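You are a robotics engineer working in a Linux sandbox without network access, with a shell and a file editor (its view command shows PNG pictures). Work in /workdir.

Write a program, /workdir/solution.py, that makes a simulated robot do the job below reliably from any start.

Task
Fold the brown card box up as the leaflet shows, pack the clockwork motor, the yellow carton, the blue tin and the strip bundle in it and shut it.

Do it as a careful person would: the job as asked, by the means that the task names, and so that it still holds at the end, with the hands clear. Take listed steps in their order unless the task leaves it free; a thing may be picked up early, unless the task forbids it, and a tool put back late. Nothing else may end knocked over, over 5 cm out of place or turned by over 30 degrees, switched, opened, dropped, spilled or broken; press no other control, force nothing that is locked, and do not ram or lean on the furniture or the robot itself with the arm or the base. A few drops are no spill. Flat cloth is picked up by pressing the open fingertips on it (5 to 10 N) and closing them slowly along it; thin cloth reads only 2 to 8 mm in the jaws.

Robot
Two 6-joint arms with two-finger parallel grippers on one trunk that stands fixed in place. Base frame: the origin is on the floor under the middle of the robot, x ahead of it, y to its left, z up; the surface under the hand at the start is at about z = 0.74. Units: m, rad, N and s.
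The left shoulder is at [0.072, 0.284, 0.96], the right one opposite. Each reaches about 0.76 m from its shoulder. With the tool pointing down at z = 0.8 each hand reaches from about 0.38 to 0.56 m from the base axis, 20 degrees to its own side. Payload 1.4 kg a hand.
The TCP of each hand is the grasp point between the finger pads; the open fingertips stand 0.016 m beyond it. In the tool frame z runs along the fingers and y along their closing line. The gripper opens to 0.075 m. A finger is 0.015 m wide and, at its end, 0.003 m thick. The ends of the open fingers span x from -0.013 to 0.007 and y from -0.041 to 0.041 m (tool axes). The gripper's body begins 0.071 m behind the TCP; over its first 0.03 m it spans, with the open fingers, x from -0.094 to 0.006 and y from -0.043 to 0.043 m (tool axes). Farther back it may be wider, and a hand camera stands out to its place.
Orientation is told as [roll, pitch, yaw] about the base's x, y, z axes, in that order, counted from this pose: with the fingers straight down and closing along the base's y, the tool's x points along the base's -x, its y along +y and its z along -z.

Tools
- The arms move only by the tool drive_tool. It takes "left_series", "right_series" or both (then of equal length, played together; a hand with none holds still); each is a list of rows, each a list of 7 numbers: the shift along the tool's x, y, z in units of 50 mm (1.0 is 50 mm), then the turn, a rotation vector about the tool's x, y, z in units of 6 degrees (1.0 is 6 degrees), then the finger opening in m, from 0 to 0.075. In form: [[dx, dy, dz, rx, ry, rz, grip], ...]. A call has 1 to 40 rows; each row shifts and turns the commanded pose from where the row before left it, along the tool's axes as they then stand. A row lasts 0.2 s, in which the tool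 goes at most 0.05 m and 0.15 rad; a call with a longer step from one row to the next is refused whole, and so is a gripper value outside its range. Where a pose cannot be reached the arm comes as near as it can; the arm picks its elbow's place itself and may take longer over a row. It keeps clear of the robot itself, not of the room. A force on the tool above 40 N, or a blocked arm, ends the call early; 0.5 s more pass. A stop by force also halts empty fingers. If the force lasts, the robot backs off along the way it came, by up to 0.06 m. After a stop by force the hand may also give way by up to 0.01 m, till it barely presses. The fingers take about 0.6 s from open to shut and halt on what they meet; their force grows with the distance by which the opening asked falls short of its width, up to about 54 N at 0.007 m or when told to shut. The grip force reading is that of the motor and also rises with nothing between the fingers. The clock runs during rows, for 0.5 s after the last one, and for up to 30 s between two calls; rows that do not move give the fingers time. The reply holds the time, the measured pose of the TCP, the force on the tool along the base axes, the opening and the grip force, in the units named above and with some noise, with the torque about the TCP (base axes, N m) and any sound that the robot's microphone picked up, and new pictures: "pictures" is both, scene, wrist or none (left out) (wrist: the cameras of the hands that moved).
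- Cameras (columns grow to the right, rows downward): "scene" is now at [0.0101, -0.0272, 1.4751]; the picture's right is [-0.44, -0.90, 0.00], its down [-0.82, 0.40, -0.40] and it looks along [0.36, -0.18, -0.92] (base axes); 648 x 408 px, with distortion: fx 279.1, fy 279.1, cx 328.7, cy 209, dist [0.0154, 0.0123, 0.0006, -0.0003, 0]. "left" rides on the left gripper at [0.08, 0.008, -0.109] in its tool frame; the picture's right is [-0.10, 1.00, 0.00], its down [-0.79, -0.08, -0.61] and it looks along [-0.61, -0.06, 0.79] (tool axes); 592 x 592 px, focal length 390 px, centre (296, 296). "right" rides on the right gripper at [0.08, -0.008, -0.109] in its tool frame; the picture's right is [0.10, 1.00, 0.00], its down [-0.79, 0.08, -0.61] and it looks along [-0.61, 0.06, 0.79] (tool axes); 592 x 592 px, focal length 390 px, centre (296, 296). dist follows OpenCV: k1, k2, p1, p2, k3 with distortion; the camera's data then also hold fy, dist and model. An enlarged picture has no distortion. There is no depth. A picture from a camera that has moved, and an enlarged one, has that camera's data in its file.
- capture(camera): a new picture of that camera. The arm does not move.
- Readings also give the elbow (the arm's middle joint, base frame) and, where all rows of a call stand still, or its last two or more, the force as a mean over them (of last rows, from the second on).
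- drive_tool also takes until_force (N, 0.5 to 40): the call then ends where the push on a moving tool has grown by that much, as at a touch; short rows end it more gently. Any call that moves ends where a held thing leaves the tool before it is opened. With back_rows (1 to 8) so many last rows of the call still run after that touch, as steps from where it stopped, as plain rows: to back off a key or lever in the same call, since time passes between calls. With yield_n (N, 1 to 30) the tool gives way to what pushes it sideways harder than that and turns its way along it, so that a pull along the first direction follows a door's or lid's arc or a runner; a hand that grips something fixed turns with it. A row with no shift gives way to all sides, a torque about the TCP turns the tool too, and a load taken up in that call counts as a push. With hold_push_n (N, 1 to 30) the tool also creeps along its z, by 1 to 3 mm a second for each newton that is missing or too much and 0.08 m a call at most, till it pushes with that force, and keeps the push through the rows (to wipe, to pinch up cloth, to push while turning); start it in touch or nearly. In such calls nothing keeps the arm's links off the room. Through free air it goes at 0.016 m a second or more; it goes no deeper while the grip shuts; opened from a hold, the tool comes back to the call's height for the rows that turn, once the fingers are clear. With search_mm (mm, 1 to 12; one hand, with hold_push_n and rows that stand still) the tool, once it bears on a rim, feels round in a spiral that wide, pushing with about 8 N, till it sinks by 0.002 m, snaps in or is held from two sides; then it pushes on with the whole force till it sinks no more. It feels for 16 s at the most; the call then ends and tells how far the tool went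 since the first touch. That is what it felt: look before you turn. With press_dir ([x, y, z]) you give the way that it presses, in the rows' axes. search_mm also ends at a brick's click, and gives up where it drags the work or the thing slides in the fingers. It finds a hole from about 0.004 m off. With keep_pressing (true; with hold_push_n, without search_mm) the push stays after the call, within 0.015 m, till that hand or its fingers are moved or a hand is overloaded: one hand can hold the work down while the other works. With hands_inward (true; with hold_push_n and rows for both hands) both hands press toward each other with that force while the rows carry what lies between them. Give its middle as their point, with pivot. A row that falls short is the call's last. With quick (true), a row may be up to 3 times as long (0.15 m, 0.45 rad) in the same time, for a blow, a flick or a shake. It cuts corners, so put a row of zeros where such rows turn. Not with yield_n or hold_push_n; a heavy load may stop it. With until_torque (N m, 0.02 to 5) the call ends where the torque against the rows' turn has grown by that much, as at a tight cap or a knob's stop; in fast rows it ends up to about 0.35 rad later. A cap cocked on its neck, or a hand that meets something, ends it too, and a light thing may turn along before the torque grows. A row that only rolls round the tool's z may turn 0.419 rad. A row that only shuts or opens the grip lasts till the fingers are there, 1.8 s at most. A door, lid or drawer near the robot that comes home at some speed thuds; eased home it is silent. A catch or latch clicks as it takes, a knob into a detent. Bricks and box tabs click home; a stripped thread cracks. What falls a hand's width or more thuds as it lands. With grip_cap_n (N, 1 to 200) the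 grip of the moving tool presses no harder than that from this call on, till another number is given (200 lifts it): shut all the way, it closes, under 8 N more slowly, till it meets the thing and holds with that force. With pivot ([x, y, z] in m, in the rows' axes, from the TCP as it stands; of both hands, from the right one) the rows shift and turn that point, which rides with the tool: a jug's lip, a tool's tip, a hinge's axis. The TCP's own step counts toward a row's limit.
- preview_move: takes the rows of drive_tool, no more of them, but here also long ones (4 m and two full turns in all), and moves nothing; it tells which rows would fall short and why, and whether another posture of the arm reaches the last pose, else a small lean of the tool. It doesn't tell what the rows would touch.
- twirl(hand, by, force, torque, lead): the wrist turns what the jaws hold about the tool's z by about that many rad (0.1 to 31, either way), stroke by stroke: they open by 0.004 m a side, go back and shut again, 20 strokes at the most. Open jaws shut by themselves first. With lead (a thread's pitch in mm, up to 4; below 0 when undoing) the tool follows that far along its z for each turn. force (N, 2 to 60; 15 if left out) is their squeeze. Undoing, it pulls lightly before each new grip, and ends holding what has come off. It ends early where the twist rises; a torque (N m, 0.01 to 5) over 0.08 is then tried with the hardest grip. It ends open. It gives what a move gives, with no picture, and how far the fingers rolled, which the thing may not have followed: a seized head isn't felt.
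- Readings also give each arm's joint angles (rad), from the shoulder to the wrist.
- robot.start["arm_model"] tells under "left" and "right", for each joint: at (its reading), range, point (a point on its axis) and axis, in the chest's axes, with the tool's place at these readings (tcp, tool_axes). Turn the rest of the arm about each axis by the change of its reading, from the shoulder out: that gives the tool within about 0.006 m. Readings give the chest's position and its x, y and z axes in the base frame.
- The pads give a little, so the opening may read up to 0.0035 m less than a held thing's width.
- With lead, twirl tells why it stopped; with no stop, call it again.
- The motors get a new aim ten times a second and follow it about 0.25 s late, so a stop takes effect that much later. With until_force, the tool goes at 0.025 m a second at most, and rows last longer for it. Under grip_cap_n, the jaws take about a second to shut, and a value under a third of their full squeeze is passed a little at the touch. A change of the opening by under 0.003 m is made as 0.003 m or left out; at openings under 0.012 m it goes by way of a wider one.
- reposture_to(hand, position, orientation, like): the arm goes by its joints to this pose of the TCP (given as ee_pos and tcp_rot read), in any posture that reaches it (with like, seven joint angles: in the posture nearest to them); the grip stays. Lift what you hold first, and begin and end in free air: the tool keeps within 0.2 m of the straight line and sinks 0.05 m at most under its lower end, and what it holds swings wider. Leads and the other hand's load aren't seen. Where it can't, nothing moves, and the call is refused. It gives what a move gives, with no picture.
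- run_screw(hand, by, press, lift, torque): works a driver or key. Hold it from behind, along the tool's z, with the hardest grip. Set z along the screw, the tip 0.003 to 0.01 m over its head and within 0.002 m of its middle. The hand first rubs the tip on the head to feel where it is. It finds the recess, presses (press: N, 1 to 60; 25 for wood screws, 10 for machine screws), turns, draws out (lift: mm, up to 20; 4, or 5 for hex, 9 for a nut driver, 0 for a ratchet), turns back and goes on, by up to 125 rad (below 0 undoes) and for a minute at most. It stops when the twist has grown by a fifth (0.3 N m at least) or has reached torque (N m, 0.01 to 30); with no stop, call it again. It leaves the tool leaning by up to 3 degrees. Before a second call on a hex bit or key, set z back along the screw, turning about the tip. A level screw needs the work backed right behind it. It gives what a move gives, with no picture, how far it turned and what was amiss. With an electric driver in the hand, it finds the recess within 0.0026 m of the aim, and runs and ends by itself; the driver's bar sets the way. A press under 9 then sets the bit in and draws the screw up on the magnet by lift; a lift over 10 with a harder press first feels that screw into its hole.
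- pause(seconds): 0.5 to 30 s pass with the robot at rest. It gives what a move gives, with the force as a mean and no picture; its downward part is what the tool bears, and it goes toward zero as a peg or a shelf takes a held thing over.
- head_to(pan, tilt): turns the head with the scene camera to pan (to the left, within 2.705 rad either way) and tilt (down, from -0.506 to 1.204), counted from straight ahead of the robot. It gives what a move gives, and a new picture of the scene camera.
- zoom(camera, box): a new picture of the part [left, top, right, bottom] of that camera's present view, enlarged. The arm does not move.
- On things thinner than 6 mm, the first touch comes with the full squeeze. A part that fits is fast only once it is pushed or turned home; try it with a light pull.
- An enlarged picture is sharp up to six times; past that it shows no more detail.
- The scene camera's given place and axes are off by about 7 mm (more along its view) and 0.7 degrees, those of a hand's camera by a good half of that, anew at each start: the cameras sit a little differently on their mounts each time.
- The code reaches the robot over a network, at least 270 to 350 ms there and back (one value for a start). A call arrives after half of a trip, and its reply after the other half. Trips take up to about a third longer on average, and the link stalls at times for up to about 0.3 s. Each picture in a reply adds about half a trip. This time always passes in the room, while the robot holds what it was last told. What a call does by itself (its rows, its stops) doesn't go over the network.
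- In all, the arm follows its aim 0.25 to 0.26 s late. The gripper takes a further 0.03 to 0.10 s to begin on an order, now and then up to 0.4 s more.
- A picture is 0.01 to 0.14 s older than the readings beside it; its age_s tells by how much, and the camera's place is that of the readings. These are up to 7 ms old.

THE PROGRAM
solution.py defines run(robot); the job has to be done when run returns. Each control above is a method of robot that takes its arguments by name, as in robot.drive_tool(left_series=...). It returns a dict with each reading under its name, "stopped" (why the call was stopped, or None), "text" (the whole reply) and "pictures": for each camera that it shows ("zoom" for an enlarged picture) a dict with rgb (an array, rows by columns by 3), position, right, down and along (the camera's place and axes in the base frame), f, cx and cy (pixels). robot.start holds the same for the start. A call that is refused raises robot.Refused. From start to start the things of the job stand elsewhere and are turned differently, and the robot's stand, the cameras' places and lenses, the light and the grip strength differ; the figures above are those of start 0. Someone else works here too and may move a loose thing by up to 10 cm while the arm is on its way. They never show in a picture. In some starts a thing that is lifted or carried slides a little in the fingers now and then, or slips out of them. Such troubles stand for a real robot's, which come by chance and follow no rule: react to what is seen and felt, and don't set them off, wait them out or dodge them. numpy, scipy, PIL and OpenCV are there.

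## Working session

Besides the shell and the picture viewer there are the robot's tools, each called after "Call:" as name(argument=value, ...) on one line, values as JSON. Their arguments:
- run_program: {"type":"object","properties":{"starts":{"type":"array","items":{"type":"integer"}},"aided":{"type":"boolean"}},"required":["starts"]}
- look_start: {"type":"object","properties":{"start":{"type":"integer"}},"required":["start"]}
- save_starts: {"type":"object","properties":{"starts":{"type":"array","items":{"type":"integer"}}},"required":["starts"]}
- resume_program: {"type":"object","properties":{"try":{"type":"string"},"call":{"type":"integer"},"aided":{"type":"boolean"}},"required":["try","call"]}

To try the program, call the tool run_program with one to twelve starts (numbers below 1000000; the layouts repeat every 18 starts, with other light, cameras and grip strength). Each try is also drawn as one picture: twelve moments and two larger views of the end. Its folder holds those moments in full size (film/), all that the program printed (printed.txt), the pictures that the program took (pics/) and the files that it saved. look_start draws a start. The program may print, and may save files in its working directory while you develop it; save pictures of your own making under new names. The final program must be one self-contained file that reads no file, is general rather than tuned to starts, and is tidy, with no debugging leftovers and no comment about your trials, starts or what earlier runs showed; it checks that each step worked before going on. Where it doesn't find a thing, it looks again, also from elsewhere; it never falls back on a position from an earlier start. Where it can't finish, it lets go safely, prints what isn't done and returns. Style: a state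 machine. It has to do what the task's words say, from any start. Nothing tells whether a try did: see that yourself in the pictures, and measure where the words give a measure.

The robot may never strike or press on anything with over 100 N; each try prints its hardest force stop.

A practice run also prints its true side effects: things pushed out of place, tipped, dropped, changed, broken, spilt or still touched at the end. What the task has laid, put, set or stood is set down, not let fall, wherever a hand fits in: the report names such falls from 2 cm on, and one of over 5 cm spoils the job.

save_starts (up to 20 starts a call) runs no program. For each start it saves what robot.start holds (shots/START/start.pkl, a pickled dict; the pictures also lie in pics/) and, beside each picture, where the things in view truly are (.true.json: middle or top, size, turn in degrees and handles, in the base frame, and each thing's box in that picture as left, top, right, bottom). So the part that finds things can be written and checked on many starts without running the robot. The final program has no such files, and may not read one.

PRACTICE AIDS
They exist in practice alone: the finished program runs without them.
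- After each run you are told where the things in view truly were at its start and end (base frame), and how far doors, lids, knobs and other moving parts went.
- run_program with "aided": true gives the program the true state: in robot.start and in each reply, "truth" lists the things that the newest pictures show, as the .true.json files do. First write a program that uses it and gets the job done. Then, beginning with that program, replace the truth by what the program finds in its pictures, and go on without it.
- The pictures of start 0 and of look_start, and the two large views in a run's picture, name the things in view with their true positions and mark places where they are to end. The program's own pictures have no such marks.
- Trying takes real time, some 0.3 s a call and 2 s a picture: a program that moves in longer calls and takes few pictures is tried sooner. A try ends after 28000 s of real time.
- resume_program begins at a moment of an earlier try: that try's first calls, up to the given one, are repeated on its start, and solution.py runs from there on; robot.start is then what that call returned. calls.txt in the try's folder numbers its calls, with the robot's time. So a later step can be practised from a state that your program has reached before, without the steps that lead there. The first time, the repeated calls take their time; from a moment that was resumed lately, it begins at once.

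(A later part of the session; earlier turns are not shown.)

Call:
run_program(starts=[47,57,67,62,38,40,42,43,46,51,70,54], aided=true)

```text
start 47: the program ran to its end; ended at 509 s after 207 calls; force stops 3, the hardest at 77 N; side effects: none; picture: runs/078_start47/film.png
truly, at the start (base frame, m): brown card box middle [0.433, -0.061, 0.741], turned 167.0 degrees; clockwork motor middle [0.604, -0.539, 0.751], turned 133.0 degrees; brown card box inside top [0.433, -0.062, 0.743], turned 167.0 degrees; yellow carton middle [0.35, 0.217, 0.751], turned -5.0 degrees; blue tin middle [0.625, 0.297, 0.751], turned -56.0 degrees; strip bundle middle [0.471, -0.432, 0.748], turned 170.0 degrees; brown card box right front ear middle [0.341, 0.071, 0.741], turned to -0.0 degrees (shut 90.0, open 0.0); brown card box lid middle [0.387, -0.269, 0.741], turned to -0.0 degrees (shut 90.0, open 0.0); brown card box back wall middle [0.409, -0.167, 0.741], turned to -0.0 degrees (shut 90.0, open 0.0); brown card box right lid wing middle [0.28, -0.248, 0.741], turned to 0.0 degrees (shut 90.0, open 0.0); brown card box right back ear middle [0.294, -0.139, 0.741], turned to 0.0 degrees (shut 90.0, open 0.0); brown card box right side middle [0.317, -0.034, 0.741], turned to -0.0 degrees (shut 90.0, open 0.0); brown card box left lid wing middle [0.491, -0.296, 0.741], turned to 0.0 degrees (shut 90.0, open 0.0); brown card box front wall middle [0.457, 0.046, 0.741], turned to -0.0 degrees (shut 90.0, open 0.0); brown card box wall top middle [0.464, 0.076, 0.741], turned to -0.0 degrees (shut 90.0, open 0.0); brown card box lid flap middle [0.365, -0.366, 0.741], turned to 0.0 degrees (shut 90.0, open 0.0)
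truly, at the end (base frame, m): brown card box middle [0.418, -0.03, 0.741], turned 179.0 degrees; clockwork motor middle [0.604, -0.539, 0.751], turned 133.0 degrees; brown card box inside top [0.418, -0.032, 0.743], turned 179.0 degrees; yellow carton middle [0.35, 0.217, 0.751], turned -5.0 degrees; blue tin middle [0.625, 0.297, 0.751], turned -56.0 degrees; strip bundle middle [0.471, -0.432, 0.748], turned 170.0 degrees; brown card box lid flap middle [0.414, -0.343, 0.742], turned to 0.2 degrees (shut 90.0, open 0.0); brown card box right lid wing middle [0.307, -0.246, 0.742], turned to 0.0 degrees (shut 90.0, open 0.0); brown card box lid middle [0.415, -0.244, 0.742], turned to -0.9 degrees (shut 90.0, open 0.0); brown card box inner wall middle [0.42, 0.14, 0.742], turned to 0.0 degrees (shut 90.0, open 0.0); brown card box right front ear middle [0.305, 0.072, 0.766], turned to -40.3 degrees (shut 90.0, open 0.0); brown card box wall top middle [0.419, 0.11, 0.742], turned to 0.2 degrees (shut 90.0, open 0.0); brown card box left lid wing middle [0.523, -0.248, 0.742], turned to 1.3 degrees (shut 90.0, open 0.0); brown card box right back ear middle [0.303, -0.13, 0.766], turned to -40.4 degrees (shut 90.0, open 0.0); brown card box front wall middle [0.419, 0.079, 0.742], turned to 0.1 degrees (shut 90.0, open 0.0); brown card box back wall middle [0.416, -0.14, 0.742], turned to 0.7 degrees (shut 90.0, open 0.0)
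truly, parts that move: brown card box right front ear turns from 90 (shut) to 0 (open) degrees: -0 at the start, -73.4 to -0 on the way, -40.3 at the end; brown card box lid turns from 90 (shut) to 0 (open) degrees: -0 at the start, -0.9 to 2.3 on the way, -0.9 at the end; brown card box back wall turns from 90 (shut) to 0 (open) degrees: -0 at the start, -0 to 15.4 on the way, 0.7 at the end; brown card box right lid wing turns from 90 (shut) to 0 (open) degrees: 0 at the start, 0 to 0.1 on the way, 0 at the end; brown card box right back ear turns from 90 (shut) to 0 (open) degrees: 0 at the start, -73.4 to 0 on the way, -40.4 at the end; brown card box right side turns from 90 (shut) to 0 (open) degrees: -0 at the start, -0 to 159.4 on the way, 82.8 at the end; brown card box left lid wing turns from 90 (shut) to 0 (open) degrees: 0 at the start, 0 to 1.4 on the way, 1.3 at the end; brown card box front wall turns from 90 (shut) to 0 (open) degrees: -0 at the start, -0 to 1.8 on the way, 0.1 at the end
fold the near front ear: a move was cut short: stopped in row 3 (left hand): the force on the tool passed its limit at 48 N (the readings are from after the stop); the commanded pose is now the measured one
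fold the near front ear: the hand was held up on its way
fold the near front ear: the hand was held up on its way
fold the near front ear: a move was cut short: stopped in row 3 (left hand): the force on the tool passed its limit at 55 N (the readings are from after the stop); the commanded pose is now the measured one
fold the near front ear: a move was cut short: stopped in row 3 (left hand): the force on the tool passed its limit at 77 N (the readings are from after the stop); the commanded pose is now the measured one
Not done: fold the near front ear, fold the far front ear, right the far side, right the near side, raise the front wall, fold the inner wall, press the tabs home, fold the near back ear, fold the far back ear, raise the back wall, fold the near wing, fold the far wing, fold the flap, place the tray, pack the clockwork motor, pack the yellow carton, pack the blue tin, pack the strip bundle, shut the lid, press the lid home.

start 57: the program ran to its end; ended at 563 s after 228 calls; force stops 3, the hardest at 57 N; side effects: none; picture: runs/078_start57/film.png
truly, at the start (base frame, m): brown card box middle [0.474, -0.092, 0.741], turned 155.0 degrees; clockwork motor middle [0.515, -0.587, 0.751], turned 120.0 degrees; brown card box inside top [0.473, -0.094, 0.743], turned 155.0 degrees; yellow carton middle [0.685, 0.217, 0.751], turned 146.0 degrees; blue tin middle [0.379, 0.229, 0.751], turned -150.0 degrees; strip bundle middle [0.406, -0.441, 0.748], turned -151.0 degrees; brown card box right lid wing middle [0.285, -0.244, 0.741], turned to 0.0 degrees (shut 90.0, open 0.0); brown card box right side middle [0.366, -0.042, 0.741], turned to 0.0 degrees (shut 90.0, open 0.0); brown card box right back ear middle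 [0.321, -0.14, 0.741], turned to 0.0 degrees (shut 90.0, open 0.0); brown card box lid middle [0.385, -0.286, 0.741], turned to 0.0 degrees (shut 90.0, open 0.0); brown card box right front ear middle [0.411, 0.055, 0.741], turned to -0.0 degrees (shut 90.0, open 0.0); brown card box back wall middle [0.428, -0.191, 0.741], turned to -0.0 degrees (shut 90.0, open 0.0); brown card box lid flap middle [0.343, -0.376, 0.741], turned to 0.0 degrees (shut 90.0, open 0.0); brown card box left lid wing middle [0.482, -0.334, 0.741], turned to 0.0 degrees (shut 90.0, open 0.0); brown card box left back ear middle [0.537, -0.24, 0.741], turned to 0.0 degrees (shut 90.0, open 0.0); brown card box front wall middle [0.52, 0.007, 0.741], turned to -0.0 degrees (shut 90.0, open 0.0)
truly, at the end (base frame, m): brown card box middle [0.419, -0.028, 0.741], turned 180.0 degrees; clockwork motor middle [0.515, -0.587, 0.751], turned 120.0 degrees; brown card box inside top [0.419, -0.029, 0.743], turned 180.0 degrees; yellow carton middle [0.685, 0.217, 0.751], turned 146.0 degrees; blue tin middle [0.379, 0.229, 0.751], turned -150.0 degrees; strip bundle middle [0.406, -0.441, 0.748], turned -151.0 degrees; brown card box lid flap middle [0.417, -0.34, 0.742], turned to 0.0 degrees (shut 90.0, open 0.0); brown card box right lid wing middle [0.309, -0.243, 0.742], turned to 0.1 degrees (shut 90.0, open 0.0); brown card box lid middle [0.418, -0.241, 0.742], turned to -1.1 degrees (shut 90.0, open 0.0); brown card box inner wall middle [0.421, 0.143, 0.742], turned to 0.2 degrees (shut 90.0, open 0.0); brown card box right front ear middle [0.307, 0.074, 0.766], turned to -38.8 degrees (shut 90.0, open 0.0); brown card box wall top middle [0.42, 0.113, 0.742], turned to 0.6 degrees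 (shut 90.0, open 0.0); brown card box left lid wing middle [0.526, -0.245, 0.742], turned to 1.3 degrees (shut 90.0, open 0.0); brown card box right back ear middle [0.305, -0.128, 0.766], turned to -38.8 degrees (shut 90.0, open 0.0); brown card box front wall middle [0.42, 0.082, 0.742], turned to 0.1 degrees (shut 90.0, open 0.0); brown card box back wall middle [0.418, -0.137, 0.742], turned to 0.8 degrees (shut 90.0, open 0.0)
truly, parts that move: brown card box right lid wing turns from 90 (shut) to 0 (open) degrees: 0 at the start, 0 to 0.1 on the way, 0.1 at the end; brown card box right side turns from 90 (shut) to 0 (open) degrees: 0 at the start, 0 to 159 on the way, 82.6 at the end; brown card box right back ear turns from 90 (shut) to 0 (open) degrees: 0 at the start, -72.2 to 0 on the way, -38.8 at the end; brown card box lid turns from 90 (shut) to 0 (open) degrees: 0 at the start, -1.1 to 2.4 on the way, -1.1 at the end; brown card box right front ear turns from 90 (shut) to 0 (open) degrees: -0 at the start, -72.3 to -0 on the way, -38.8 at the end; brown card box back wall turns from 90 (shut) to 0 (open) degrees: -0 at the start, -0 to 16 on the way, 0.8 at the end; brown card box lid flap turns from 90 (shut) to 0 (open) degrees: 0 at the start, 0 to 0 on the way, 0 at the end; brown card box left lid wing turns from 90 (shut) to 0 (open) degrees: 0 at the start, 0 to 1.4 on the way, 1.3 at the end
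fold the near front ear: the hand was held up on its way
fold the near front ear: the hand was held up on its way
fold the near front ear: a move was cut short: stopped in row 3 (left hand): the force on the tool passed its limit at 57 N (the readings are from after the stop); the commanded pose is now the measured one
fold the near front ear: a move was cut short: stopped in row 3 (left hand): the force on the tool passed its limit at 52 N (the readings are from after the stop); the commanded pose is now the measured one
fold the near front ear: a move was cut short: stopped in row 3 (left hand): the force on the tool passed its limit at 48 N (the readings are from after the stop); the commanded pose is now the measured one
Not done: fold the near front ear, fold the far front ear, right the far side, right the near side, raise the front wall, fold the inner wall, press the tabs home, fold the near back ear, fold the far back ear, raise the back wall, fold the near wing, fold the far wing, fold the flap, place the tray, pack the clockwork motor, pack the yellow carton, pack the blue tin, pack the strip bundle, shut the lid, press the lid home.

start 67: the program ran to its end; ended at 1317 s after 570 calls; force stops 0; side effects: none; picture: runs/078_start67/film.png
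truly, at the start (base frame, m): brown card box middle [0.294, 0.02, 0.741], turned -167.0 degrees; clockwork motor middle [0.274, -0.438, 0.751], turned -30.0 degrees; brown card box inside top [0.294, 0.019, 0.743], turned -167.0 degrees; yellow carton middle [0.433, 0.264, 0.751], turned -171.0 degrees; blue tin middle [0.311, 0.328, 0.751], turned 4.0 degrees; brown card box lid flap middle [0.366, -0.284, 0.741], turned to 0.0 degrees (shut 90.0, open 0.0); brown card box lid middle [0.343, -0.187, 0.741], turned to 0.0 degrees (shut 90.0, open 0.0); brown card box front wall middle [0.268, 0.127, 0.741], turned to -0.0 degrees (shut 90.0, open 0.0); brown card box left side middle [0.41, 0.048, 0.741], turned to 0.0 degrees (shut 90.0, open 0.0); brown card box left lid wing middle [0.449, -0.165, 0.741], turned to 0.0 degrees (shut 90.0, open 0.0); brown card box left front ear middle [0.385, 0.152, 0.741], turned to -0.0 degrees (shut 90.0, open 0.0); brown card box wall top middle [0.261, 0.157, 0.741], turned to -0.0 degrees (shut 90.0, open 0.0); brown card box right lid wing middle [0.239, -0.216, 0.741], turned to 0.0 degrees (shut 90.0, open 0.0); brown card box inner wall middle [0.254, 0.186, 0.741], turned to -0.0 degrees (shut 90.0, open 0.0); brown card box back wall middle [0.319, -0.086, 0.741], turned to -0.0 degrees (shut 90.0, open 0.0); brown card box left back ear middle [0.434, -0.057, 0.741], turned to 0.0 degrees (shut 90.0, open 0.0)
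truly, at the end (base frame, m): blue tin middle [0.371, 0.106, 0.754], turned -142.0 degrees; brown card box wall top middle [0.412, 0.15, 0.797], turned to 86.1 degrees (shut 90.0, open 0.0); brown card box front wall middle [0.413, 0.153, 0.769], turned to 89.5 degrees (shut 90.0, open 0.0); brown card box inner wall middle [0.412, 0.146, 0.77], turned to 93.1 degrees (shut 90.0, open 0.0); brown card box lid flap middle [0.411, 0.142, 0.767], turned to 85.4 degrees (shut 90.0, open 0.0); brown card box right side middle [0.308, 0.089, 0.769], turned to 89.7 degrees (shut 90.0, open 0.0); brown card box right lid wing middle [0.312, 0.084, 0.772], turned to 91.8 degrees (shut 90.0, open 0.0); brown card box lid middle [0.397, 0.066, 0.793], turned to 94.4 degrees (shut 90.0, open 0.0); brown card box left lid wing middle [0.482, 0.053, 0.772], turned to 92.2 degrees (shut 90.0, open 0.0); brown card box left side middle [0.488, 0.056, 0.769], turned to 89.7 degrees (shut 90.0, open 0.0); brown card box right back ear middle [0.323, 0.007, 0.769], turned to 89.5 degrees (shut 90.0, open 0.0)
truly, parts that move: brown card box lid flap turns from 90 (shut) to 0 (open) degrees: 0 at the start, -14.9 to 134.7 on the way, 85.4 at the end; brown card box lid turns from 90 (shut) to 0 (open) degrees: 0 at the start, -1.7 to 94.4 on the way, 94.4 at the end; brown card box front wall turns from 90 (shut) to 0 (open) degrees: -0 at the start, -0 to 90.7 on the way, 89.5 at the end; brown card box left side turns from 90 (shut) to 0 (open) degrees: 0 at the start, 0 to 146 on the way, 89.7 at the end; brown card box left lid wing turns from 90 (shut) to 0 (open) degrees: 0 at the start, -0.3 to 155 on the way, 92.2 at the end; brown card box left front ear turns from 90 (shut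) to 0 (open) degrees: -0 at the start, -26.5 to 160 on the way, 89.6 at the end; brown card box wall top turns from 90 (shut) to 0 (open) degrees: -0 at the start, -0 to 97.6 on the way, 86.1 at the end; brown card box right lid wing turns from 90 (shut) to 0 (open) degrees: 0 at the start, 0 to 154.3 on the way, 91.8 at the end
pack the strip bundle: a move was cut short: stopped in row 4 (right hand): the held thing left the tool; the commanded pose is now the measured one
The box is folded, packed and shut.

start 62: the program ran to its end; ended at 688 s after 291 calls; force stops 0; side effects: none; picture: runs/078_start62/film.png
truly, at the start (base frame, m): brown card box middle [0.35, -0.035, 0.741], turned -172.0 degrees; clockwork motor middle [0.425, -0.527, 0.751], turned 76.0 degrees; brown card box inside top [0.35, -0.037, 0.743], turned -172.0 degrees; yellow carton middle [0.348, 0.237, 0.751], turned -16.0 degrees; blue tin middle [0.436, 0.315, 0.751], turned 154.0 degrees; strip bundle middle [0.287, -0.477, 0.748], turned 47.0 degrees; brown card box right front ear middle [0.217, 0.055, 0.741], turned to -0.0 degrees (shut 90.0, open 0.0); brown card box front wall middle [0.335, 0.073, 0.741], turned to -0.0 degrees (shut 90.0, open 0.0); brown card box wall top middle [0.33, 0.104, 0.741], turned to -0.0 degrees (shut 90.0, open 0.0); brown card box inner wall middle [0.326, 0.134, 0.741], turned to -0.0 degrees (shut 90.0, open 0.0); brown card box right side middle [0.231, -0.052, 0.741], turned to 0.0 degrees (shut 90.0, open 0.0); brown card box right lid wing middle [0.272, -0.265, 0.741], turned to 0.0 degrees (shut 90.0, open 0.0); brown card box lid middle [0.379, -0.247, 0.741], turned to 0.0 degrees (shut 90.0, open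 0.0); brown card box right back ear middle [0.246, -0.158, 0.741], turned to 0.0 degrees (shut 90.0, open 0.0); brown card box back wall middle [0.364, -0.144, 0.741], turned to -0.0 degrees (shut 90.0, open 0.0); brown card box lid flap middle [0.392, -0.345, 0.741], turned to 0.0 degrees (shut 90.0, open 0.0)
truly, at the end (base frame, m): brown card box middle [0.378, 0.054, 0.742], turned -178.0 degrees; clockwork motor middle [0.425, -0.527, 0.751], turned 76.0 degrees; brown card box inside top [0.378, 0.052, 0.743], turned -178.0 degrees; yellow carton middle [0.362, 0.272, 0.751], turned -1.0 degrees; blue tin middle [0.436, 0.315, 0.751], turned 154.0 degrees; strip bundle middle [0.287, -0.477, 0.748], turned 47.0 degrees; brown card box inner wall middle [0.372, 0.224, 0.742], turned to 0.0 degrees (shut 90.0, open 0.0); brown card box wall top middle [0.373, 0.194, 0.742], turned to 0.0 degrees (shut 90.0, open 0.0); brown card box lid flap middle [0.39, -0.259, 0.742], turned to 0.0 degrees (shut 90.0, open 0.0); brown card box right front ear middle [0.311, 0.13, 0.771], turned to 89.1 degrees (shut 90.0, open 0.0); brown card box front wall middle [0.374, 0.163, 0.742], turned to 0.2 degrees (shut 90.0, open 0.0); brown card box left front ear middle [0.44, 0.137, 0.771], turned to 85.2 degrees (shut 90.0, open 0.0); brown card box right lid wing middle [0.278, -0.167, 0.742], turned to 0.0 degrees (shut 90.0, open 0.0); brown card box lid middle [0.386, -0.16, 0.742], turned to -0.0 degrees (shut 90.0, open 0.0); brown card box right side middle [0.284, 0.05, 0.769], turned to 85.0 degrees (shut 90.0, open 0.0); brown card box left side middle [0.472, 0.057, 0.769], turned to 85.3 degrees (shut 90.0, open 0.0)
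truly, parts that move: brown card box right front ear turns from 90 (shut) to 0 (open) degrees: -0 at the start, -27.9 to 154.8 on the way, 89.1 at the end; brown card box front wall turns from 90 (shut) to 0 (open) degrees: -0 at the start, -0 to 2.1 on the way, 0.2 at the end; brown card box wall top turns from 90 (shut) to 0 (open) degrees: -0 at the start, -0 to 0.1 on the way, 0 at the end; brown card box inner wall turns from 90 (shut) to 0 (open) degrees: -0 at the start, -0 to -0 on the way, 0 at the end; brown card box right side turns from 90 (shut) to 0 (open) degrees: 0 at the start, 0 to 146.9 on the way, 85 at the end; brown card box right lid wing turns from 90 (shut) to 0 (open) degrees: 0 at the start, 0 to 0.1 on the way, 0 at the end; brown card box lid turns from 90 (shut) to 0 (open) degrees: 0 at the start, 0 to 2.7 on the way, -0 at the end; brown card box right back ear turns from 90 (shut) to 0 (open) degrees: 0 at the start, -27.9 to 0 on the way, -11.2 at the end
raise the front wall: the jaws did not get the card
raise the front wall: the jaws did not get the card
raise the front wall: the jaws did not get the card
raise the front wall: the jaws did not get the card
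raise the front wall: the jaws did not get the card
Not done: raise the front wall, fold the inner wall, press the tabs home, fold the near back ear, fold the far back ear, raise the back wall, fold the near wing, fold the far wing, fold the flap, place the tray, pack the clockwork motor, pack the yellow carton, pack the blue tin, pack the strip bundle, shut the lid, press the lid home.

start 38: the program ran to its end; ended at 1478 s after 663 calls; force stops 1, the hardest at 40 N; side effects: none; picture: runs/078_start38/film.png
truly, at the start (base frame, m): brown card box middle [0.449, -0.075, 0.741], turned -172.0 degrees; brown card box inside top [0.449, -0.077, 0.743], turned -172.0 degrees; yellow carton middle [0.69, 0.099, 0.751], turned -100.0 degrees; blue tin middle [0.521, 0.272, 0.751], turned 71.0 degrees; strip bundle middle [0.493, -0.555, 0.748], turned -41.0 degrees; brown card box right front ear middle [0.316, 0.015, 0.741], turned to -0.0 degrees (shut 90.0, open 0.0); brown card box right back ear middle [0.346, -0.198, 0.741], turned to 0.0 degrees (shut 90.0, open 0.0); brown card box right lid wing middle [0.372, -0.305, 0.741], turned to 0.0 degrees (shut 90.0, open 0.0); brown card box inner wall middle [0.425, 0.094, 0.741], turned to -0.0 degrees (shut 90.0, open 0.0); brown card box wall top middle [0.43, 0.064, 0.741], turned to -0.0 degrees (shut 90.0, open 0.0); brown card box right side middle [0.331, -0.092, 0.741], turned to 0.0 degrees (shut 90.0, open 0.0); brown card box front wall middle [0.434, 0.033, 0.741], turned to -0.0 degrees (shut 90.0, open 0.0); brown card box back wall middle [0.465, -0.183, 0.741], turned to -0.0 degrees (shut 90.0, open 0.0); brown card box lid middle [0.479, -0.286, 0.741], turned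 to 0.0 degrees (shut 90.0, open 0.0); brown card box lid flap middle [0.493, -0.385, 0.741], turned to 0.0 degrees (shut 90.0, open 0.0); brown card box left front ear middle [0.552, 0.048, 0.741], turned to -0.0 degrees (shut 90.0, open 0.0)
truly, at the end (base frame, m): brown card box middle [0.392, -0.091, 0.741], turned 170.0 degrees; clockwork motor middle [0.346, -0.122, 0.754], turned 170.0 degrees; brown card box inside top [0.392, -0.093, 0.743], turned 170.0 degrees; yellow carton middle [0.406, -0.125, 0.754], turned -96.0 degrees; blue tin middle [0.426, -0.072, 0.754], turned -120.0 degrees; strip bundle middle [0.357, -0.061, 0.751], turned -49.0 degrees; brown card box lid flap middle [0.376, -0.186, 0.938], turned to 74.1 degrees (shut 90.0, open 0.0); brown card box lid middle [0.372, -0.21, 0.856], turned to 48.4 degrees (shut 90.0, open 0.0); brown card box right lid wing middle [0.29, -0.175, 0.859], turned to 90.7 degrees (shut 90.0, open 0.0); brown card box left lid wing middle [0.461, -0.203, 0.859], turned to 89.7 degrees (shut 90.0, open 0.0); brown card box back wall middle [0.375, -0.192, 0.76], turned to 42.8 degrees (shut 90.0, open 0.0); brown card box right back ear middle [0.317, -0.159, 0.769], turned to 88.7 degrees (shut 90.0, open 0.0); brown card box left back ear middle [0.441, -0.177, 0.769], turned to 94.6 degrees (shut 90.0, open 0.0); brown card box wall top middle [0.405, -0.014, 0.797], turned to 85.1 degrees (shut 90.0, open 0.0); brown card box front wall middle [0.405, -0.011, 0.769], turned to 89.5 degrees (shut 90.0, open 0.0); brown card box inner wall middle [0.404, -0.018, 0.77], turned to 94.1 degrees (shut 90.0, open 0.0)
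truly, parts that move: brown card box right front ear turns from 90 (shut) to 0 (open) degrees: -0 at the start, -38.2 to 154.5 on the way, 89.6 at the end; brown card box right back ear turns from 90 (shut) to 0 (open) degrees: 0 at the start, -38.2 to 154.2 on the way, 88.7 at the end; brown card box right lid wing turns from 90 (shut) to 0 (open) degrees: 0 at the start, 0 to 154 on the way, 90.7 at the end; brown card box inner wall turns from 90 (shut) to 0 (open) degrees: -0 at the start, -1.2 to 110.1 on the way, 94.1 at the end; brown card box wall top turns from 90 (shut) to 0 (open) degrees: -0 at the start, -0 to 98.1 on the way, 85.1 at the end; brown card box right side turns from 90 (shut) to 0 (open) degrees: 0 at the start, 0 to 149.6 on the way, 89.1 at the end; brown card box front wall turns from 90 (shut) to 0 (open) degrees: -0 at the start, -0 to 90.5 on the way, 89.5 at the end; brown card box back wall turns from 90 (shut) to 0 (open) degrees: -0 at the start, -0 to 85.2 on the way, 42.8 at the end
shut the lid: a wing does not go into the tray
fold the near wing: the jaws did not get the card
fold the near wing: the jaws did not get the card
fold the far wing: a move was cut short: stopped in row 14 (left hand): the force on the tool passed its limit at 40 N (the readings are from after the stop); the commanded pose is now the measured one
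shut the lid: a wing does not go into the tray
fold the near wing: the jaws did not get the card
Not done: fold the near wing, fold the far wing, fold the flap, place the tray, pack the clockwork motor, pack the yellow carton, pack the blue tin, pack the strip bundle, shut the lid, press the lid home.

start 40: the program ran to its end; ended at 1226 s after 504 calls; force stops 0; side effects: none; picture: runs/078_start40/film.png
truly, at the start (base frame, m): brown card box middle [0.484, 0.087, 0.741], turned 160.0 degrees; clockwork motor middle [0.403, -0.293, 0.751], turned 142.0 degrees; brown card box inside top [0.484, 0.086, 0.743], turned 160.0 degrees; yellow carton middle [0.389, 0.336, 0.751], turned 94.0 degrees; blue tin middle [0.531, 0.376, 0.751], turned -179.0 degrees; strip bundle middle [0.586, -0.312, 0.748], turned -15.0 degrees; brown card box right lid wing middle [0.309, -0.08, 0.741], turned to 0.0 degrees (shut 90.0, open 0.0); brown card box right front ear middle [0.409, 0.229, 0.741], turned to -0.0 degrees (shut 90.0, open 0.0); brown card box lid middle [0.412, -0.113, 0.741], turned to -0.0 degrees (shut 90.0, open 0.0); brown card box right side middle [0.372, 0.128, 0.741], turned to -0.0 degrees (shut 90.0, open 0.0); brown card box lid flap middle [0.378, -0.207, 0.741], turned to 0.0 degrees (shut 90.0, open 0.0); brown card box right back ear middle [0.336, 0.026, 0.741], turned to 0.0 degrees (shut 90.0, open 0.0); brown card box back wall middle [0.447, -0.015, 0.741], turned to -0.0 degrees (shut 90.0, open 0.0); brown card box front wall middle [0.521, 0.19, 0.741], turned to -0.0 degrees (shut 90.0, open 0.0); brown card box left lid wing middle [0.513, -0.153, 0.741], turned to 0.0 degrees (shut 90.0, open 0.0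); brown card box wall top middle [0.532, 0.219, 0.741], turned to -0.0 degrees (shut 90.0, open 0.0)
truly, at the end (base frame, m): blue tin middle [0.453, 0.005, 0.754], turned 33.0 degrees; brown card box wall top middle [0.452, 0.121, 0.797], turned to 86.1 degrees (shut 90.0, open 0.0); brown card box front wall middle [0.453, 0.125, 0.769], turned to 89.5 degrees (shut 90.0, open 0.0); brown card box inner wall middle [0.451, 0.118, 0.77], turned to 93.2 degrees (shut 90.0, open 0.0); brown card box lid flap middle [0.45, 0.113, 0.768], turned to 85.7 degrees (shut 90.0, open 0.0); brown card box right side middle [0.343, 0.068, 0.769], turned to 89.8 degrees (shut 90.0, open 0.0); brown card box right lid wing middle [0.347, 0.063, 0.772], turned to 92.1 degrees (shut 90.0, open 0.0); brown card box lid middle [0.43, 0.039, 0.794], turned to 94.1 degrees (shut 90.0, open 0.0)
truly, parts that move: brown card box right lid wing turns from 90 (shut) to 0 (open) degrees: 0 at the start, 0 to 154.6 on the way, 92.1 at the end; brown card box right front ear turns from 90 (shut) to 0 (open) degrees: -0 at the start, -62.4 to 153.2 on the way, 89.6 at the end; brown card box lid turns from 90 (shut) to 0 (open) degrees: -0 at the start, -0.5 to 94.4 on the way, 94.1 at the end; brown card box right side turns from 90 (shut) to 0 (open) degrees: -0 at the start, -0.1 to 156.4 on the way, 89.8 at the end; brown card box lid flap turns from 90 (shut) to 0 (open) degrees: 0 at the start, -17.9 to 134.3 on the way, 85.7 at the end; brown card box right back ear turns from 90 (shut) to 0 (open) degrees: 0 at the start, -62.4 to 163.9 on the way, 94.3 at the end; brown card box back wall turns from 90 (shut) to 0 (open) degrees: -0 at the start, -0.1 to 90.6 on the way,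 88 at the end; brown card box front wall turns from 90 (shut) to 0 (open) degrees: -0 at the start, -0 to 90.5 on the way, 89.5 at the end
The box is folded, packed and shut.

start 42: the program ran to its end; ended at 560 s after 230 calls; force stops 4, the hardest at 68 N; side effects: none; picture: runs/078_start42/film.png
truly, at the start (base frame, m): brown card box middle [0.349, -0.141, 0.741], turned -149.0 degrees; clockwork motor middle [0.495, -0.612, 0.751], turned 144.0 degrees; brown card box inside top [0.349, -0.143, 0.743], turned -149.0 degrees; yellow carton middle [0.306, 0.21, 0.751], turned 127.0 degrees; blue tin middle [0.434, 0.238, 0.751], turned 32.0 degrees; strip bundle middle [0.256, -0.485, 0.748], turned 65.0 degrees; brown card box inner wall middle [0.26, 0.004, 0.741], turned to -0.0 degrees (shut 90.0, open 0.0); brown card box wall top middle [0.276, -0.022, 0.741], turned to -0.0 degrees (shut 90.0, open 0.0); brown card box front wall middle [0.292, -0.048, 0.741], turned to -0.0 degrees (shut 90.0, open 0.0); brown card box left front ear middle [0.394, 0.013, 0.741], turned to -0.0 degrees (shut 90.0, open 0.0); brown card box right front ear middle [0.191, -0.111, 0.741], turned to -0.0 degrees (shut 90.0, open 0.0); brown card box right back ear middle [0.303, -0.295, 0.741], turned to 0.0 degrees (shut 90.0, open 0.0); brown card box left side middle [0.45, -0.079, 0.741], turned to 0.0 degrees (shut 90.0, open 0.0); brown card box right side middle [0.247, -0.203, 0.741], turned to 0.0 degrees (shut 90.0, open 0.0); brown card box right lid wing middle [0.369, -0.383, 0.741], turned to 0.0 degrees (shut 90.0, open 0.0); brown card box back wall middle [0.406, -0.234, 0.741], turned to -0.0 degrees (shut 90.0, open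 0.0)
truly, at the end (base frame, m): brown card box middle [0.398, -0.051, 0.741], turned -175.0 degrees; clockwork motor middle [0.495, -0.612, 0.751], turned 144.0 degrees; brown card box inside top [0.399, -0.052, 0.743], turned -175.0 degrees; yellow carton middle [0.306, 0.21, 0.751], turned 127.0 degrees; blue tin middle [0.434, 0.238, 0.751], turned 32.0 degrees; strip bundle middle [0.256, -0.485, 0.748], turned 65.0 degrees; brown card box lid flap middle [0.428, -0.362, 0.742], turned to -0.0 degrees (shut 90.0, open 0.0); brown card box right lid wing middle [0.311, -0.277, 0.742], turned to 0.0 degrees (shut 90.0, open 0.0); brown card box inner wall middle [0.382, 0.119, 0.742], turned to 0.1 degrees (shut 90.0, open 0.0); brown card box lid middle [0.418, -0.263, 0.742], turned to -1.6 degrees (shut 90.0, open 0.0); brown card box wall top middle [0.385, 0.089, 0.742], turned to 0.2 degrees (shut 90.0, open 0.0); brown card box right front ear middle [0.275, 0.038, 0.766], turned to -42.2 degrees (shut 90.0, open 0.0); brown card box front wall middle [0.388, 0.058, 0.742], turned to 0.1 degrees (shut 90.0, open 0.0); brown card box left front ear middle [0.488, 0.065, 0.768], turned to -12.4 degrees (shut 90.0, open 0.0); brown card box right back ear middle [0.294, -0.161, 0.766], turned to -42.6 degrees (shut 90.0, open 0.0); brown card box left lid wing middle [0.527, -0.256, 0.743], turned to 1.3 degrees (shut 90.0, open 0.0)
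truly, parts that move: brown card box inner wall turns from 90 (shut) to 0 (open) degrees: -0 at the start, -0 to 0.1 on the way, 0.1 at the end; brown card box wall top turns from 90 (shut) to 0 (open) degrees: -0 at the start, -0 to 0.3 on the way, 0.2 at the end; brown card box front wall turns from 90 (shut) to 0 (open) degrees: -0 at the start, -0 to 2 on the way, 0.1 at the end; brown card box left front ear turns from 90 (shut) to 0 (open) degrees: -0 at the start, -28.6 to 1.6 on the way, -12.4 at the end; brown card box right front ear turns from 90 (shut) to 0 (open) degrees: -0 at the start, -75.2 to -0 on the way, -42.2 at the end; brown card box right back ear turns from 90 (shut) to 0 (open) degrees: 0 at the start, -75.2 to 0 on the way, -42.6 at the end; brown card box left side turns from 90 (shut) to 0 (open) degrees: 0 at the start, 0 to 147.2 on the way, 85.3 at the end; brown card box right side turns from 90 (shut) to 0 (open) degrees: 0 at the start, -0.3 to 160 on the way, 83.1 at the end
fold the near front ear: a move was cut short: stopped in row 3 (left hand): the force on the tool passed its limit at 54 N (the readings are from after the stop); the commanded pose is now the measured one
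fold the near front ear: a move was cut short: stopped in row 3 (left hand): the force on the tool passed its limit at 60 N (the readings are from after the stop); the commanded pose is now the measured one
fold the near front ear: a move was cut short: stopped in row 3 (left hand): the force on the tool passed its limit at 68 N (the readings are from after the stop); the commanded pose is now the measured one
fold the near front ear: the hand was held up on its way
fold the near front ear: a move was cut short: stopped in row 3 (left hand): the force on the tool passed its limit at 48 N (the readings are from after the stop); the commanded pose is now the measured one
Not done: fold the near front ear, fold the far front ear, right the far side, right the near side, raise the front wall, fold the inner wall, press the tabs home, fold the near back ear, fold the far back ear, raise the back wall, fold the near wing, fold the far wing, fold the flap, place the tray, pack the clockwork motor, pack the yellow carton, pack the blue tin, pack the strip bundle, shut the lid, press the lid home.

start 43: the program ran to its end; ended at 1317 s after 560 calls; force stops 0; side effects: none; picture: runs/078_start43/film.png
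truly, at the start (base frame, m): brown card box middle [0.473, -0.01, 0.741], turned -167.0 degrees; clockwork motor middle [0.606, -0.429, 0.751], turned 19.0 degrees; brown card box inside top [0.473, -0.011, 0.743], turned -167.0 degrees; blue tin middle [0.461, 0.289, 0.751], turned -83.0 degrees; strip bundle middle [0.522, -0.508, 0.748], turned 36.0 degrees; brown card box right front ear middle [0.333, 0.07, 0.741], turned to -0.0 degrees (shut 90.0, open 0.0); brown card box right side middle [0.356, -0.035, 0.741], turned to 0.0 degrees (shut 90.0, open 0.0); brown card box wall top middle [0.442, 0.127, 0.741], turned to -0.0 degrees (shut 90.0, open 0.0); brown card box inner wall middle [0.436, 0.157, 0.741], turned to -0.0 degrees (shut 90.0, open 0.0); brown card box front wall middle [0.449, 0.097, 0.741], turned to -0.0 degrees (shut 90.0, open 0.0); brown card box right back ear middle [0.38, -0.14, 0.741], turned to 0.0 degrees (shut 90.0, open 0.0); brown card box right lid wing middle [0.414, -0.245, 0.741], turned to 0.0 degrees (shut 90.0, open 0.0); brown card box left front ear middle [0.566, 0.121, 0.741], turned to -0.0 degrees (shut 90.0, open 0.0); brown card box back wall middle [0.496, -0.116, 0.741], turned to -0.0 degrees (shut 90.0, open 0.0); brown card box lid flap middle [0.54, -0.315, 0.741], turned to 0.0 degrees (shut 90.0, open 0.0); brown card box left side middle [0.589, 0.016, 0.741], turned to 0.0 degrees (shut 90.0, open 0.0)
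truly, at the end (base frame, m): blue tin middle [0.413, 0.078, 0.754], turned 73.0 degrees; brown card box wall top middle [0.462, 0.108, 0.797], turned to 83.1 degrees (shut 90.0, open 0.0); brown card box front wall middle [0.463, 0.112, 0.769], turned to 89.5 degrees (shut 90.0, open 0.0); brown card box inner wall middle [0.461, 0.105, 0.77], turned to 96.1 degrees (shut 90.0, open 0.0); brown card box right side middle [0.347, 0.07, 0.769], turned to 89.7 degrees (shut 90.0, open 0.0); brown card box lid flap middle [0.459, 0.101, 0.767], turned to 85.3 degrees (shut 90.0, open 0.0); brown card box right lid wing middle [0.351, 0.064, 0.772], turned to 91.7 degrees (shut 90.0, open 0.0); brown card box lid middle [0.43, 0.029, 0.793], turned to 94.5 degrees (shut 90.0, open 0.0)
truly, parts that move: brown card box right front ear turns from 90 (shut) to 0 (open) degrees: -0 at the start, -59.5 to 153.4 on the way, 89.8 at the end; brown card box right side turns from 90 (shut) to 0 (open) degrees: 0 at the start, 0 to 155.6 on the way, 89.7 at the end; brown card box wall top turns from 90 (shut) to 0 (open) degrees: -0 at the start, -0.3 to 96.7 on the way, 83.1 at the end; brown card box inner wall turns from 90 (shut) to 0 (open) degrees: -0 at the start, -0.2 to 109.4 on the way, 96.1 at the end; brown card box front wall turns from 90 (shut) to 0 (open) degrees: -0 at the start, -0 to 90 on the way, 89.5 at the end; brown card box right back ear turns from 90 (shut) to 0 (open) degrees: 0 at the start, -59.5 to 159.2 on the way, 91.5 at the end; brown card box right lid wing turns from 90 (shut) to 0 (open) degrees: 0 at the start, 0 to 154 on the way, 91.7 at the end; brown card box left front ear turns from 90 (shut) to 0 (open) degrees: -0 at the start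, -28.1 to 148 on the way, 89.6 at the end
raise the front wall: the jaws did not get the card
fold the near back ear: the hand was held up on its way
fold the near back ear: the hand was held up on its way
fold the near back ear: the hand was held up on its way
The box is folded, packed and shut.

start 46: the program ran to its end; ended at 1210 s after 503 calls; force stops 0; side effects: none; picture: runs/078_start46/film.png
truly, at the start (base frame, m): brown card box middle [0.378, -0.038, 0.741], turned 150.0 degrees; clockwork motor middle [0.601, -0.448, 0.751], turned 62.0 degrees; brown card box inside top [0.377, -0.04, 0.743], turned 150.0 degrees; yellow carton middle [0.556, 0.203, 0.751], turned 27.0 degrees; blue tin middle [0.401, 0.221, 0.751], turned 126.0 degrees; strip bundle middle [0.484, -0.512, 0.748], turned -113.0 degrees; brown card box right front ear middle [0.328, 0.114, 0.741], turned to -0.0 degrees (shut 90.0, open 0.0); brown card box lid middle [0.273, -0.224, 0.741], turned to -0.0 degrees (shut 90.0, open 0.0); brown card box left lid wing middle [0.365, -0.28, 0.741], turned to 0.0 degrees (shut 90.0, open 0.0); brown card box back wall middle [0.324, -0.133, 0.741], turned to -0.0 degrees (shut 90.0, open 0.0); brown card box right side middle [0.274, 0.021, 0.741], turned to 0.0 degrees (shut 90.0, open 0.0); brown card box left back ear middle [0.428, -0.19, 0.741], turned to 0.0 degrees (shut 90.0, open 0.0); brown card box front wall middle [0.432, 0.057, 0.741], turned to -0.0 degrees (shut 90.0, open 0.0); brown card box wall top middle [0.447, 0.084, 0.741], turned to -0.0 degrees (shut 90.0, open 0.0); brown card box inner wall middle [0.462, 0.11, 0.741], turned to -0.0 degrees (shut 90.0, open 0.0); brown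 card box lid flap middle [0.224, -0.31, 0.741], turned to 0.0 degrees (shut 90.0, open 0.0)
truly, at the end (base frame, m): blue tin middle [0.457, 0.004, 0.754], turned 91.0 degrees; brown card box wall top middle [0.444, 0.122, 0.797], turned to 85.4 degrees (shut 90.0, open 0.0); brown card box front wall middle [0.444, 0.125, 0.769], turned to 89.5 degrees (shut 90.0, open 0.0); brown card box inner wall middle [0.443, 0.118, 0.77], turned to 93.9 degrees (shut 90.0, open 0.0); brown card box lid flap middle [0.442, 0.113, 0.767], turned to 85.2 degrees (shut 90.0, open 0.0); brown card box right side middle [0.341, 0.058, 0.769], turned to 89.7 degrees (shut 90.0, open 0.0); brown card box right lid wing middle [0.346, 0.053, 0.772], turned to 92.1 degrees (shut 90.0, open 0.0); brown card box lid middle [0.43, 0.037, 0.793], turned to 94.6 degrees (shut 90.0, open 0.0)
truly, parts that move: brown card box right front ear turns from 90 (shut) to 0 (open) degrees: -0 at the start, -33.6 to 153.1 on the way, 89.6 at the end; brown card box lid turns from 90 (shut) to 0 (open) degrees: -0 at the start, -1.6 to 94.6 on the way, 94.6 at the end; brown card box left lid wing turns from 90 (shut) to 0 (open) degrees: 0 at the start, -0.9 to 155.6 on the way, 92.5 at the end; brown card box back wall turns from 90 (shut) to 0 (open) degrees: -0 at the start, -0 to 90.5 on the way, 87.9 at the end; brown card box right side turns from 90 (shut) to 0 (open) degrees: 0 at the start, -0.1 to 148.4 on the way, 89.7 at the end; brown card box left back ear turns from 90 (shut) to 0 (open) degrees: 0 at the start, -30.4 to 161.7 on the way, 92.6 at the end; brown card box front wall turns from 90 (shut) to 0 (open) degrees: -0 at the start, -0 to 90.5 on the way, 89.5 at the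 end; brown card box wall top turns from 90 (shut) to 0 (open) degrees: -0 at the start, -0.1 to 97.3 on the way, 85.4 at the end
The box is folded, packed and shut.

start 51: the program ran to its end; ended at 656 s after 279 calls; force stops 0; side effects: none; picture: runs/078_start51/film.png
truly, at the start (base frame, m): brown card box middle [0.453, 0.123, 0.741], turned 174.0 degrees; clockwork motor middle [0.454, -0.298, 0.751], turned 84.0 degrees; brown card box inside top [0.453, 0.121, 0.743], turned 174.0 degrees; yellow carton middle [0.294, 0.391, 0.751], turned 88.0 degrees; blue tin middle [0.412, 0.488, 0.751], turned 62.0 degrees; strip bundle middle [0.297, -0.243, 0.748], turned -63.0 degrees; brown card box right front ear middle [0.345, 0.242, 0.741], turned to -0.0 degrees (shut 90.0, open 0.0); brown card box right lid wing middle [0.324, -0.082, 0.741], turned to 0.0 degrees (shut 90.0, open 0.0); brown card box right back ear middle [0.324, 0.028, 0.741], turned to 0.0 degrees (shut 90.0, open 0.0); brown card box wall top middle [0.467, 0.262, 0.741], turned to -0.0 degrees (shut 90.0, open 0.0); brown card box inner wall middle [0.47, 0.293, 0.741], turned to -0.0 degrees (shut 90.0, open 0.0); brown card box front wall middle [0.464, 0.232, 0.741], turned to -0.0 degrees (shut 90.0, open 0.0); brown card box right side middle [0.334, 0.135, 0.741], turned to 0.0 degrees (shut 90.0, open 0.0); brown card box lid middle [0.432, -0.089, 0.741], turned to 0.0 degrees (shut 90.0, open 0.0); brown card box back wall middle [0.442, 0.014, 0.741], turned to -0.0 degrees (shut 90.0, open 0.0); brown card box lid flap middle [0.422, -0.188, 0.741], turned to 0.0 degrees (shut 90.0, open 0.0)
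truly, at the end (base frame, m): brown card box middle [0.427, 0.068, 0.741], turned 178.0 degrees; clockwork motor middle [0.451, -0.308, 0.751], turned 84.0 degrees; brown card box inside top [0.427, 0.066, 0.743], turned 178.0 degrees; yellow carton middle [0.294, 0.391, 0.751], turned 88.0 degrees; blue tin middle [0.412, 0.488, 0.751], turned 62.0 degrees; strip bundle middle [0.297, -0.243, 0.748], turned -63.0 degrees; brown card box inner wall middle [0.433, 0.238, 0.742], turned to -0.4 degrees (shut 90.0, open 0.0); brown card box right front ear middle [0.366, 0.148, 0.77], turned to 90.1 degrees (shut 90.0, open 0.0); brown card box wall top middle [0.432, 0.208, 0.742], turned to 0.2 degrees (shut 90.0, open 0.0); brown card box front wall middle [0.431, 0.177, 0.742], turned to 0.1 degrees (shut 90.0, open 0.0); brown card box lid flap middle [0.416, -0.245, 0.742], turned to -0.0 degrees (shut 90.0, open 0.0); brown card box left front ear middle [0.494, 0.144, 0.771], turned to 88.5 degrees (shut 90.0, open 0.0); brown card box right side middle [0.334, 0.071, 0.769], turned to 87.2 degrees (shut 90.0, open 0.0); brown card box right lid wing middle [0.311, -0.145, 0.742], turned to 0.0 degrees (shut 90.0, open 0.0); brown card box lid middle [0.419, -0.146, 0.742], turned to -1.2 degrees (shut 90.0, open 0.0); brown card box left side middle [0.521, 0.064, 0.769], turned to 85.4 degrees (shut 90.0, open 0.0)
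truly, parts that move: brown card box right front ear turns from 90 (shut) to 0 (open) degrees: -0 at the start, -46.9 to 156.4 on the way, 90.1 at the end; brown card box right lid wing turns from 90 (shut) to 0 (open) degrees: 0 at the start, 0 to 0.1 on the way, 0 at the end; brown card box right back ear turns from 90 (shut) to 0 (open) degrees: 0 at the start, -46.8 to 0 on the way, -20.8 at the end; brown card box wall top turns from 90 (shut) to 0 (open) degrees: -0 at the start, -0.3 to 0.2 on the way, 0.2 at the end; brown card box inner wall turns from 90 (shut) to 0 (open) degrees: -0 at the start, -0.4 to -0 on the way, -0.4 at the end; brown card box front wall turns from 90 (shut) to 0 (open) degrees: -0 at the start, -0 to 2 on the way, 0.1 at the end; brown card box right side turns from 90 (shut) to 0 (open) degrees: 0 at the start, 0 to 151.8 on the way, 87.2 at the end; brown card box lid turns from 90 (shut) to 0 (open) degrees: 0 at the start, -1.2 to 3.3 on the way, -1.2 at the end
raise the front wall: the jaws did not get the card
raise the front wall: the jaws did not get the card
raise the front wall: the jaws did not get the card
raise the front wall: the jaws did not get the card
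raise the front wall: the jaws did not get the card
Not done: raise the front wall, fold the inner wall, press the tabs home, fold the near back ear, fold the far back ear, raise the back wall, fold the near wing, fold the far wing, fold the flap, place the tray, pack the clockwork motor, pack the yellow carton, pack the blue tin, pack the strip bundle, shut the lid, press the lid home.

start 70: the program ran to its end; ended at 1271 s after 535 calls; force stops 0; side effects: none; picture: runs/078_start70/film.png
truly, at the start (base frame, m): brown card box middle [0.267, -0.003, 0.741], turned -161.0 degrees; clockwork motor middle [0.311, -0.465, 0.751], turned -18.0 degrees; brown card box inside top [0.267, -0.005, 0.743], turned -161.0 degrees; yellow carton middle [0.507, 0.234, 0.751], turned -34.0 degrees; blue tin middle [0.284, 0.291, 0.751], turned 38.0 degrees; strip bundle middle [0.198, -0.368, 0.748], turned -123.0 degrees; brown card box front wall middle [0.231, 0.1, 0.741], turned to -0.0 degrees (shut 90.0, open 0.0); brown card box lid middle [0.338, -0.204, 0.741], turned to 0.0 degrees (shut 90.0, open 0.0); brown card box back wall middle [0.303, -0.106, 0.741], turned to -0.0 degrees (shut 90.0, open 0.0); brown card box wall top middle [0.22, 0.129, 0.741], turned to -0.0 degrees (shut 90.0, open 0.0); brown card box right lid wing middle [0.237, -0.243, 0.741], turned to 0.0 degrees (shut 90.0, open 0.0); brown card box left side middle [0.379, 0.037, 0.741], turned to 0.0 degrees (shut 90.0, open 0.0); brown card box left front ear middle [0.343, 0.138, 0.741], turned to -0.0 degrees (shut 90.0, open 0.0); brown card box right back ear middle [0.19, -0.144, 0.741], turned to 0.0 degrees (shut 90.0, open 0.0); brown card box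 inner wall middle [0.21, 0.158, 0.741], turned to -0.0 degrees (shut 90.0, open 0.0); brown card box right side middle [0.154, -0.043, 0.741], turned to 0.0 degrees (shut 90.0, open 0.0)
truly, at the end (base frame, m): brown card box middle [0.43, 0.041, 0.741], turned 170.0 degrees; blue tin middle [0.402, 0.081, 0.754], turned -129.0 degrees; brown card box wall top middle [0.443, 0.119, 0.797], turned to 86.3 degrees (shut 90.0, open 0.0); brown card box front wall middle [0.444, 0.122, 0.769], turned to 89.5 degrees (shut 90.0, open 0.0); brown card box inner wall middle [0.442, 0.115, 0.77], turned to 92.9 degrees (shut 90.0, open 0.0); brown card box lid flap middle [0.442, 0.11, 0.767], turned to 85.3 degrees (shut 90.0, open 0.0); brown card box right side middle [0.339, 0.057, 0.769], turned to 89.7 degrees (shut 90.0, open 0.0); brown card box right lid wing middle [0.344, 0.051, 0.772], turned to 91.8 degrees (shut 90.0, open 0.0); brown card box lid middle [0.429, 0.034, 0.793], turned to 94.5 degrees (shut 90.0, open 0.0)
truly, parts that move: brown card box front wall turns from 90 (shut) to 0 (open) degrees: -0 at the start, -0 to 90.6 on the way, 89.5 at the end; brown card box lid turns from 90 (shut) to 0 (open) degrees: 0 at the start, 0 to 94.5 on the way, 94.5 at the end; brown card box back wall turns from 90 (shut) to 0 (open) degrees: -0 at the start, -0.9 to 90.5 on the way, 87.9 at the end; brown card box wall top turns from 90 (shut) to 0 (open) degrees: -0 at the start, -0 to 97.2 on the way, 86.3 at the end; brown card box right lid wing turns from 90 (shut) to 0 (open) degrees: 0 at the start, 0 to 154.2 on the way, 91.8 at the end; brown card box left side turns from 90 (shut) to 0 (open) degrees: 0 at the start, 0 to 147.1 on the way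, 91.4 at the end; brown card box left front ear turns from 90 (shut) to 0 (open) degrees: -0 at the start, -28.4 to 156.9 on the way, 89.6 at the end; brown card box right back ear turns from 90 (shut) to 0 (open) degrees: 0 at the start, -27.9 to 156.7 on the way, 90.1 at the end
The box is folded, packed and shut.

start 54: the program ran to its end; ended at 2189 s after 939 calls; force stops 1, the hardest at 40 N; side effects: none; picture: runs/078_start54/film.png
truly, at the start (base frame, m): brown card box middle [0.297, -0.152, 0.741], turned -154.0 degrees; clockwork motor middle [0.271, -0.538, 0.751], turned 14.0 degrees; brown card box inside top [0.298, -0.154, 0.743], turned -154.0 degrees; yellow carton middle [0.513, 0.089, 0.751], turned 65.0 degrees; blue tin middle [0.27, 0.195, 0.751], turned 128.0 degrees; strip bundle middle [0.391, -0.525, 0.748], turned 58.0 degrees; brown card box wall top middle [0.237, -0.026, 0.741], turned to -0.0 degrees (shut 90.0, open 0.0); brown card box inner wall middle [0.223, 0.002, 0.741], turned to -0.0 degrees (shut 90.0, open 0.0); brown card box front wall middle [0.25, -0.054, 0.741], turned to -0.0 degrees (shut 90.0, open 0.0); brown card box right back ear middle [0.236, -0.301, 0.741], turned to 0.0 degrees (shut 90.0, open 0.0); brown card box right lid wing middle [0.293, -0.394, 0.741], turned to 0.0 degrees (shut 90.0, open 0.0); brown card box left front ear middle [0.358, -0.004, 0.741], turned to -0.0 degrees (shut 90.0, open 0.0); brown card box back wall middle [0.344, -0.251, 0.741], turned to -0.0 degrees (shut 90.0, open 0.0); brown card box lid middle [0.389, -0.345, 0.741], turned to 0.0 degrees (shut 90.0, open 0.0); brown card box right side middle [0.19, -0.204, 0.741], turned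 to 0.0 degrees (shut 90.0, open 0.0); brown card box left side middle [0.405, -0.101, 0.741], turned to 0.0 degrees (shut 90.0, open 0.0)
truly, at the end (base frame, m): blue tin middle [0.454, 0.004, 0.754], turned -80.0 degrees; brown card box wall top middle [0.423, 0.055, 0.797], turned to 85.5 degrees (shut 90.0, open 0.0); brown card box front wall middle [0.423, 0.058, 0.769], turned to 89.5 degrees (shut 90.0, open 0.0); brown card box inner wall middle [0.422, 0.051, 0.77], turned to 93.7 degrees (shut 90.0, open 0.0); brown card box lid flap middle [0.422, 0.047, 0.767], turned to 85.2 degrees (shut 90.0, open 0.0); leaflet middle [0.65, -0.301, 0.873], turned -95.0 degrees; brown card box right side middle [0.321, -0.009, 0.769], turned to 89.7 degrees (shut 90.0, open 0.0); brown card box right lid wing middle [0.325, -0.014, 0.772], turned to 92.0 degrees (shut 90.0, open 0.0); brown card box lid middle [0.41, -0.03, 0.793], turned to 94.6 degrees (shut 90.0, open 0.0); brown card box back wall middle [0.399, -0.104, 0.769], turned to 87.9 degrees (shut 90.0, open 0.0)
truly, parts that move: brown card box wall top turns from 90 (shut) to 0 (open) degrees: -0 at the start, -0 to 96.6 on the way, 85.5 at the end; brown card box inner wall turns from 90 (shut) to 0 (open) degrees: -0 at the start, -0 to 110.4 on the way, 93.7 at the end; brown card box front wall turns from 90 (shut) to 0 (open) degrees: -0 at the start, -0 to 90.6 on the way, 89.5 at the end; brown card box right back ear turns from 90 (shut) to 0 (open) degrees: 0 at the start, -28.2 to 157.7 on the way, 90.3 at the end; brown card box right lid wing turns from 90 (shut) to 0 (open) degrees: 0 at the start, 0 to 154.6 on the way, 92 at the end; brown card box left front ear turns from 90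 (shut) to 0 (open) degrees: -0 at the start, -27.9 to 150.6 on the way, 89.6 at the end; brown card box back wall turns from 90 (shut) to 0 (open) degrees: -0 at the start, -1.9 to 90.5 on the way, 87.9 at the end; brown card box lid turns from 90 (shut) to 0 (open) degrees: 0 at the start, -0.7 to 94.6 on the way, 94.6 at the end
raise the near side: a move was cut short: out of reach
raise the near side: a move was cut short: out of reach
raise the near side: a move was cut short: out of reach
fold the inner wall: a move was cut short: stopped in row 13 (right hand): the force on the tool passed its limit at 40 N (the readings are from after the stop); the commanded pose is now the measured one
The box is folded, packed and shut.
```

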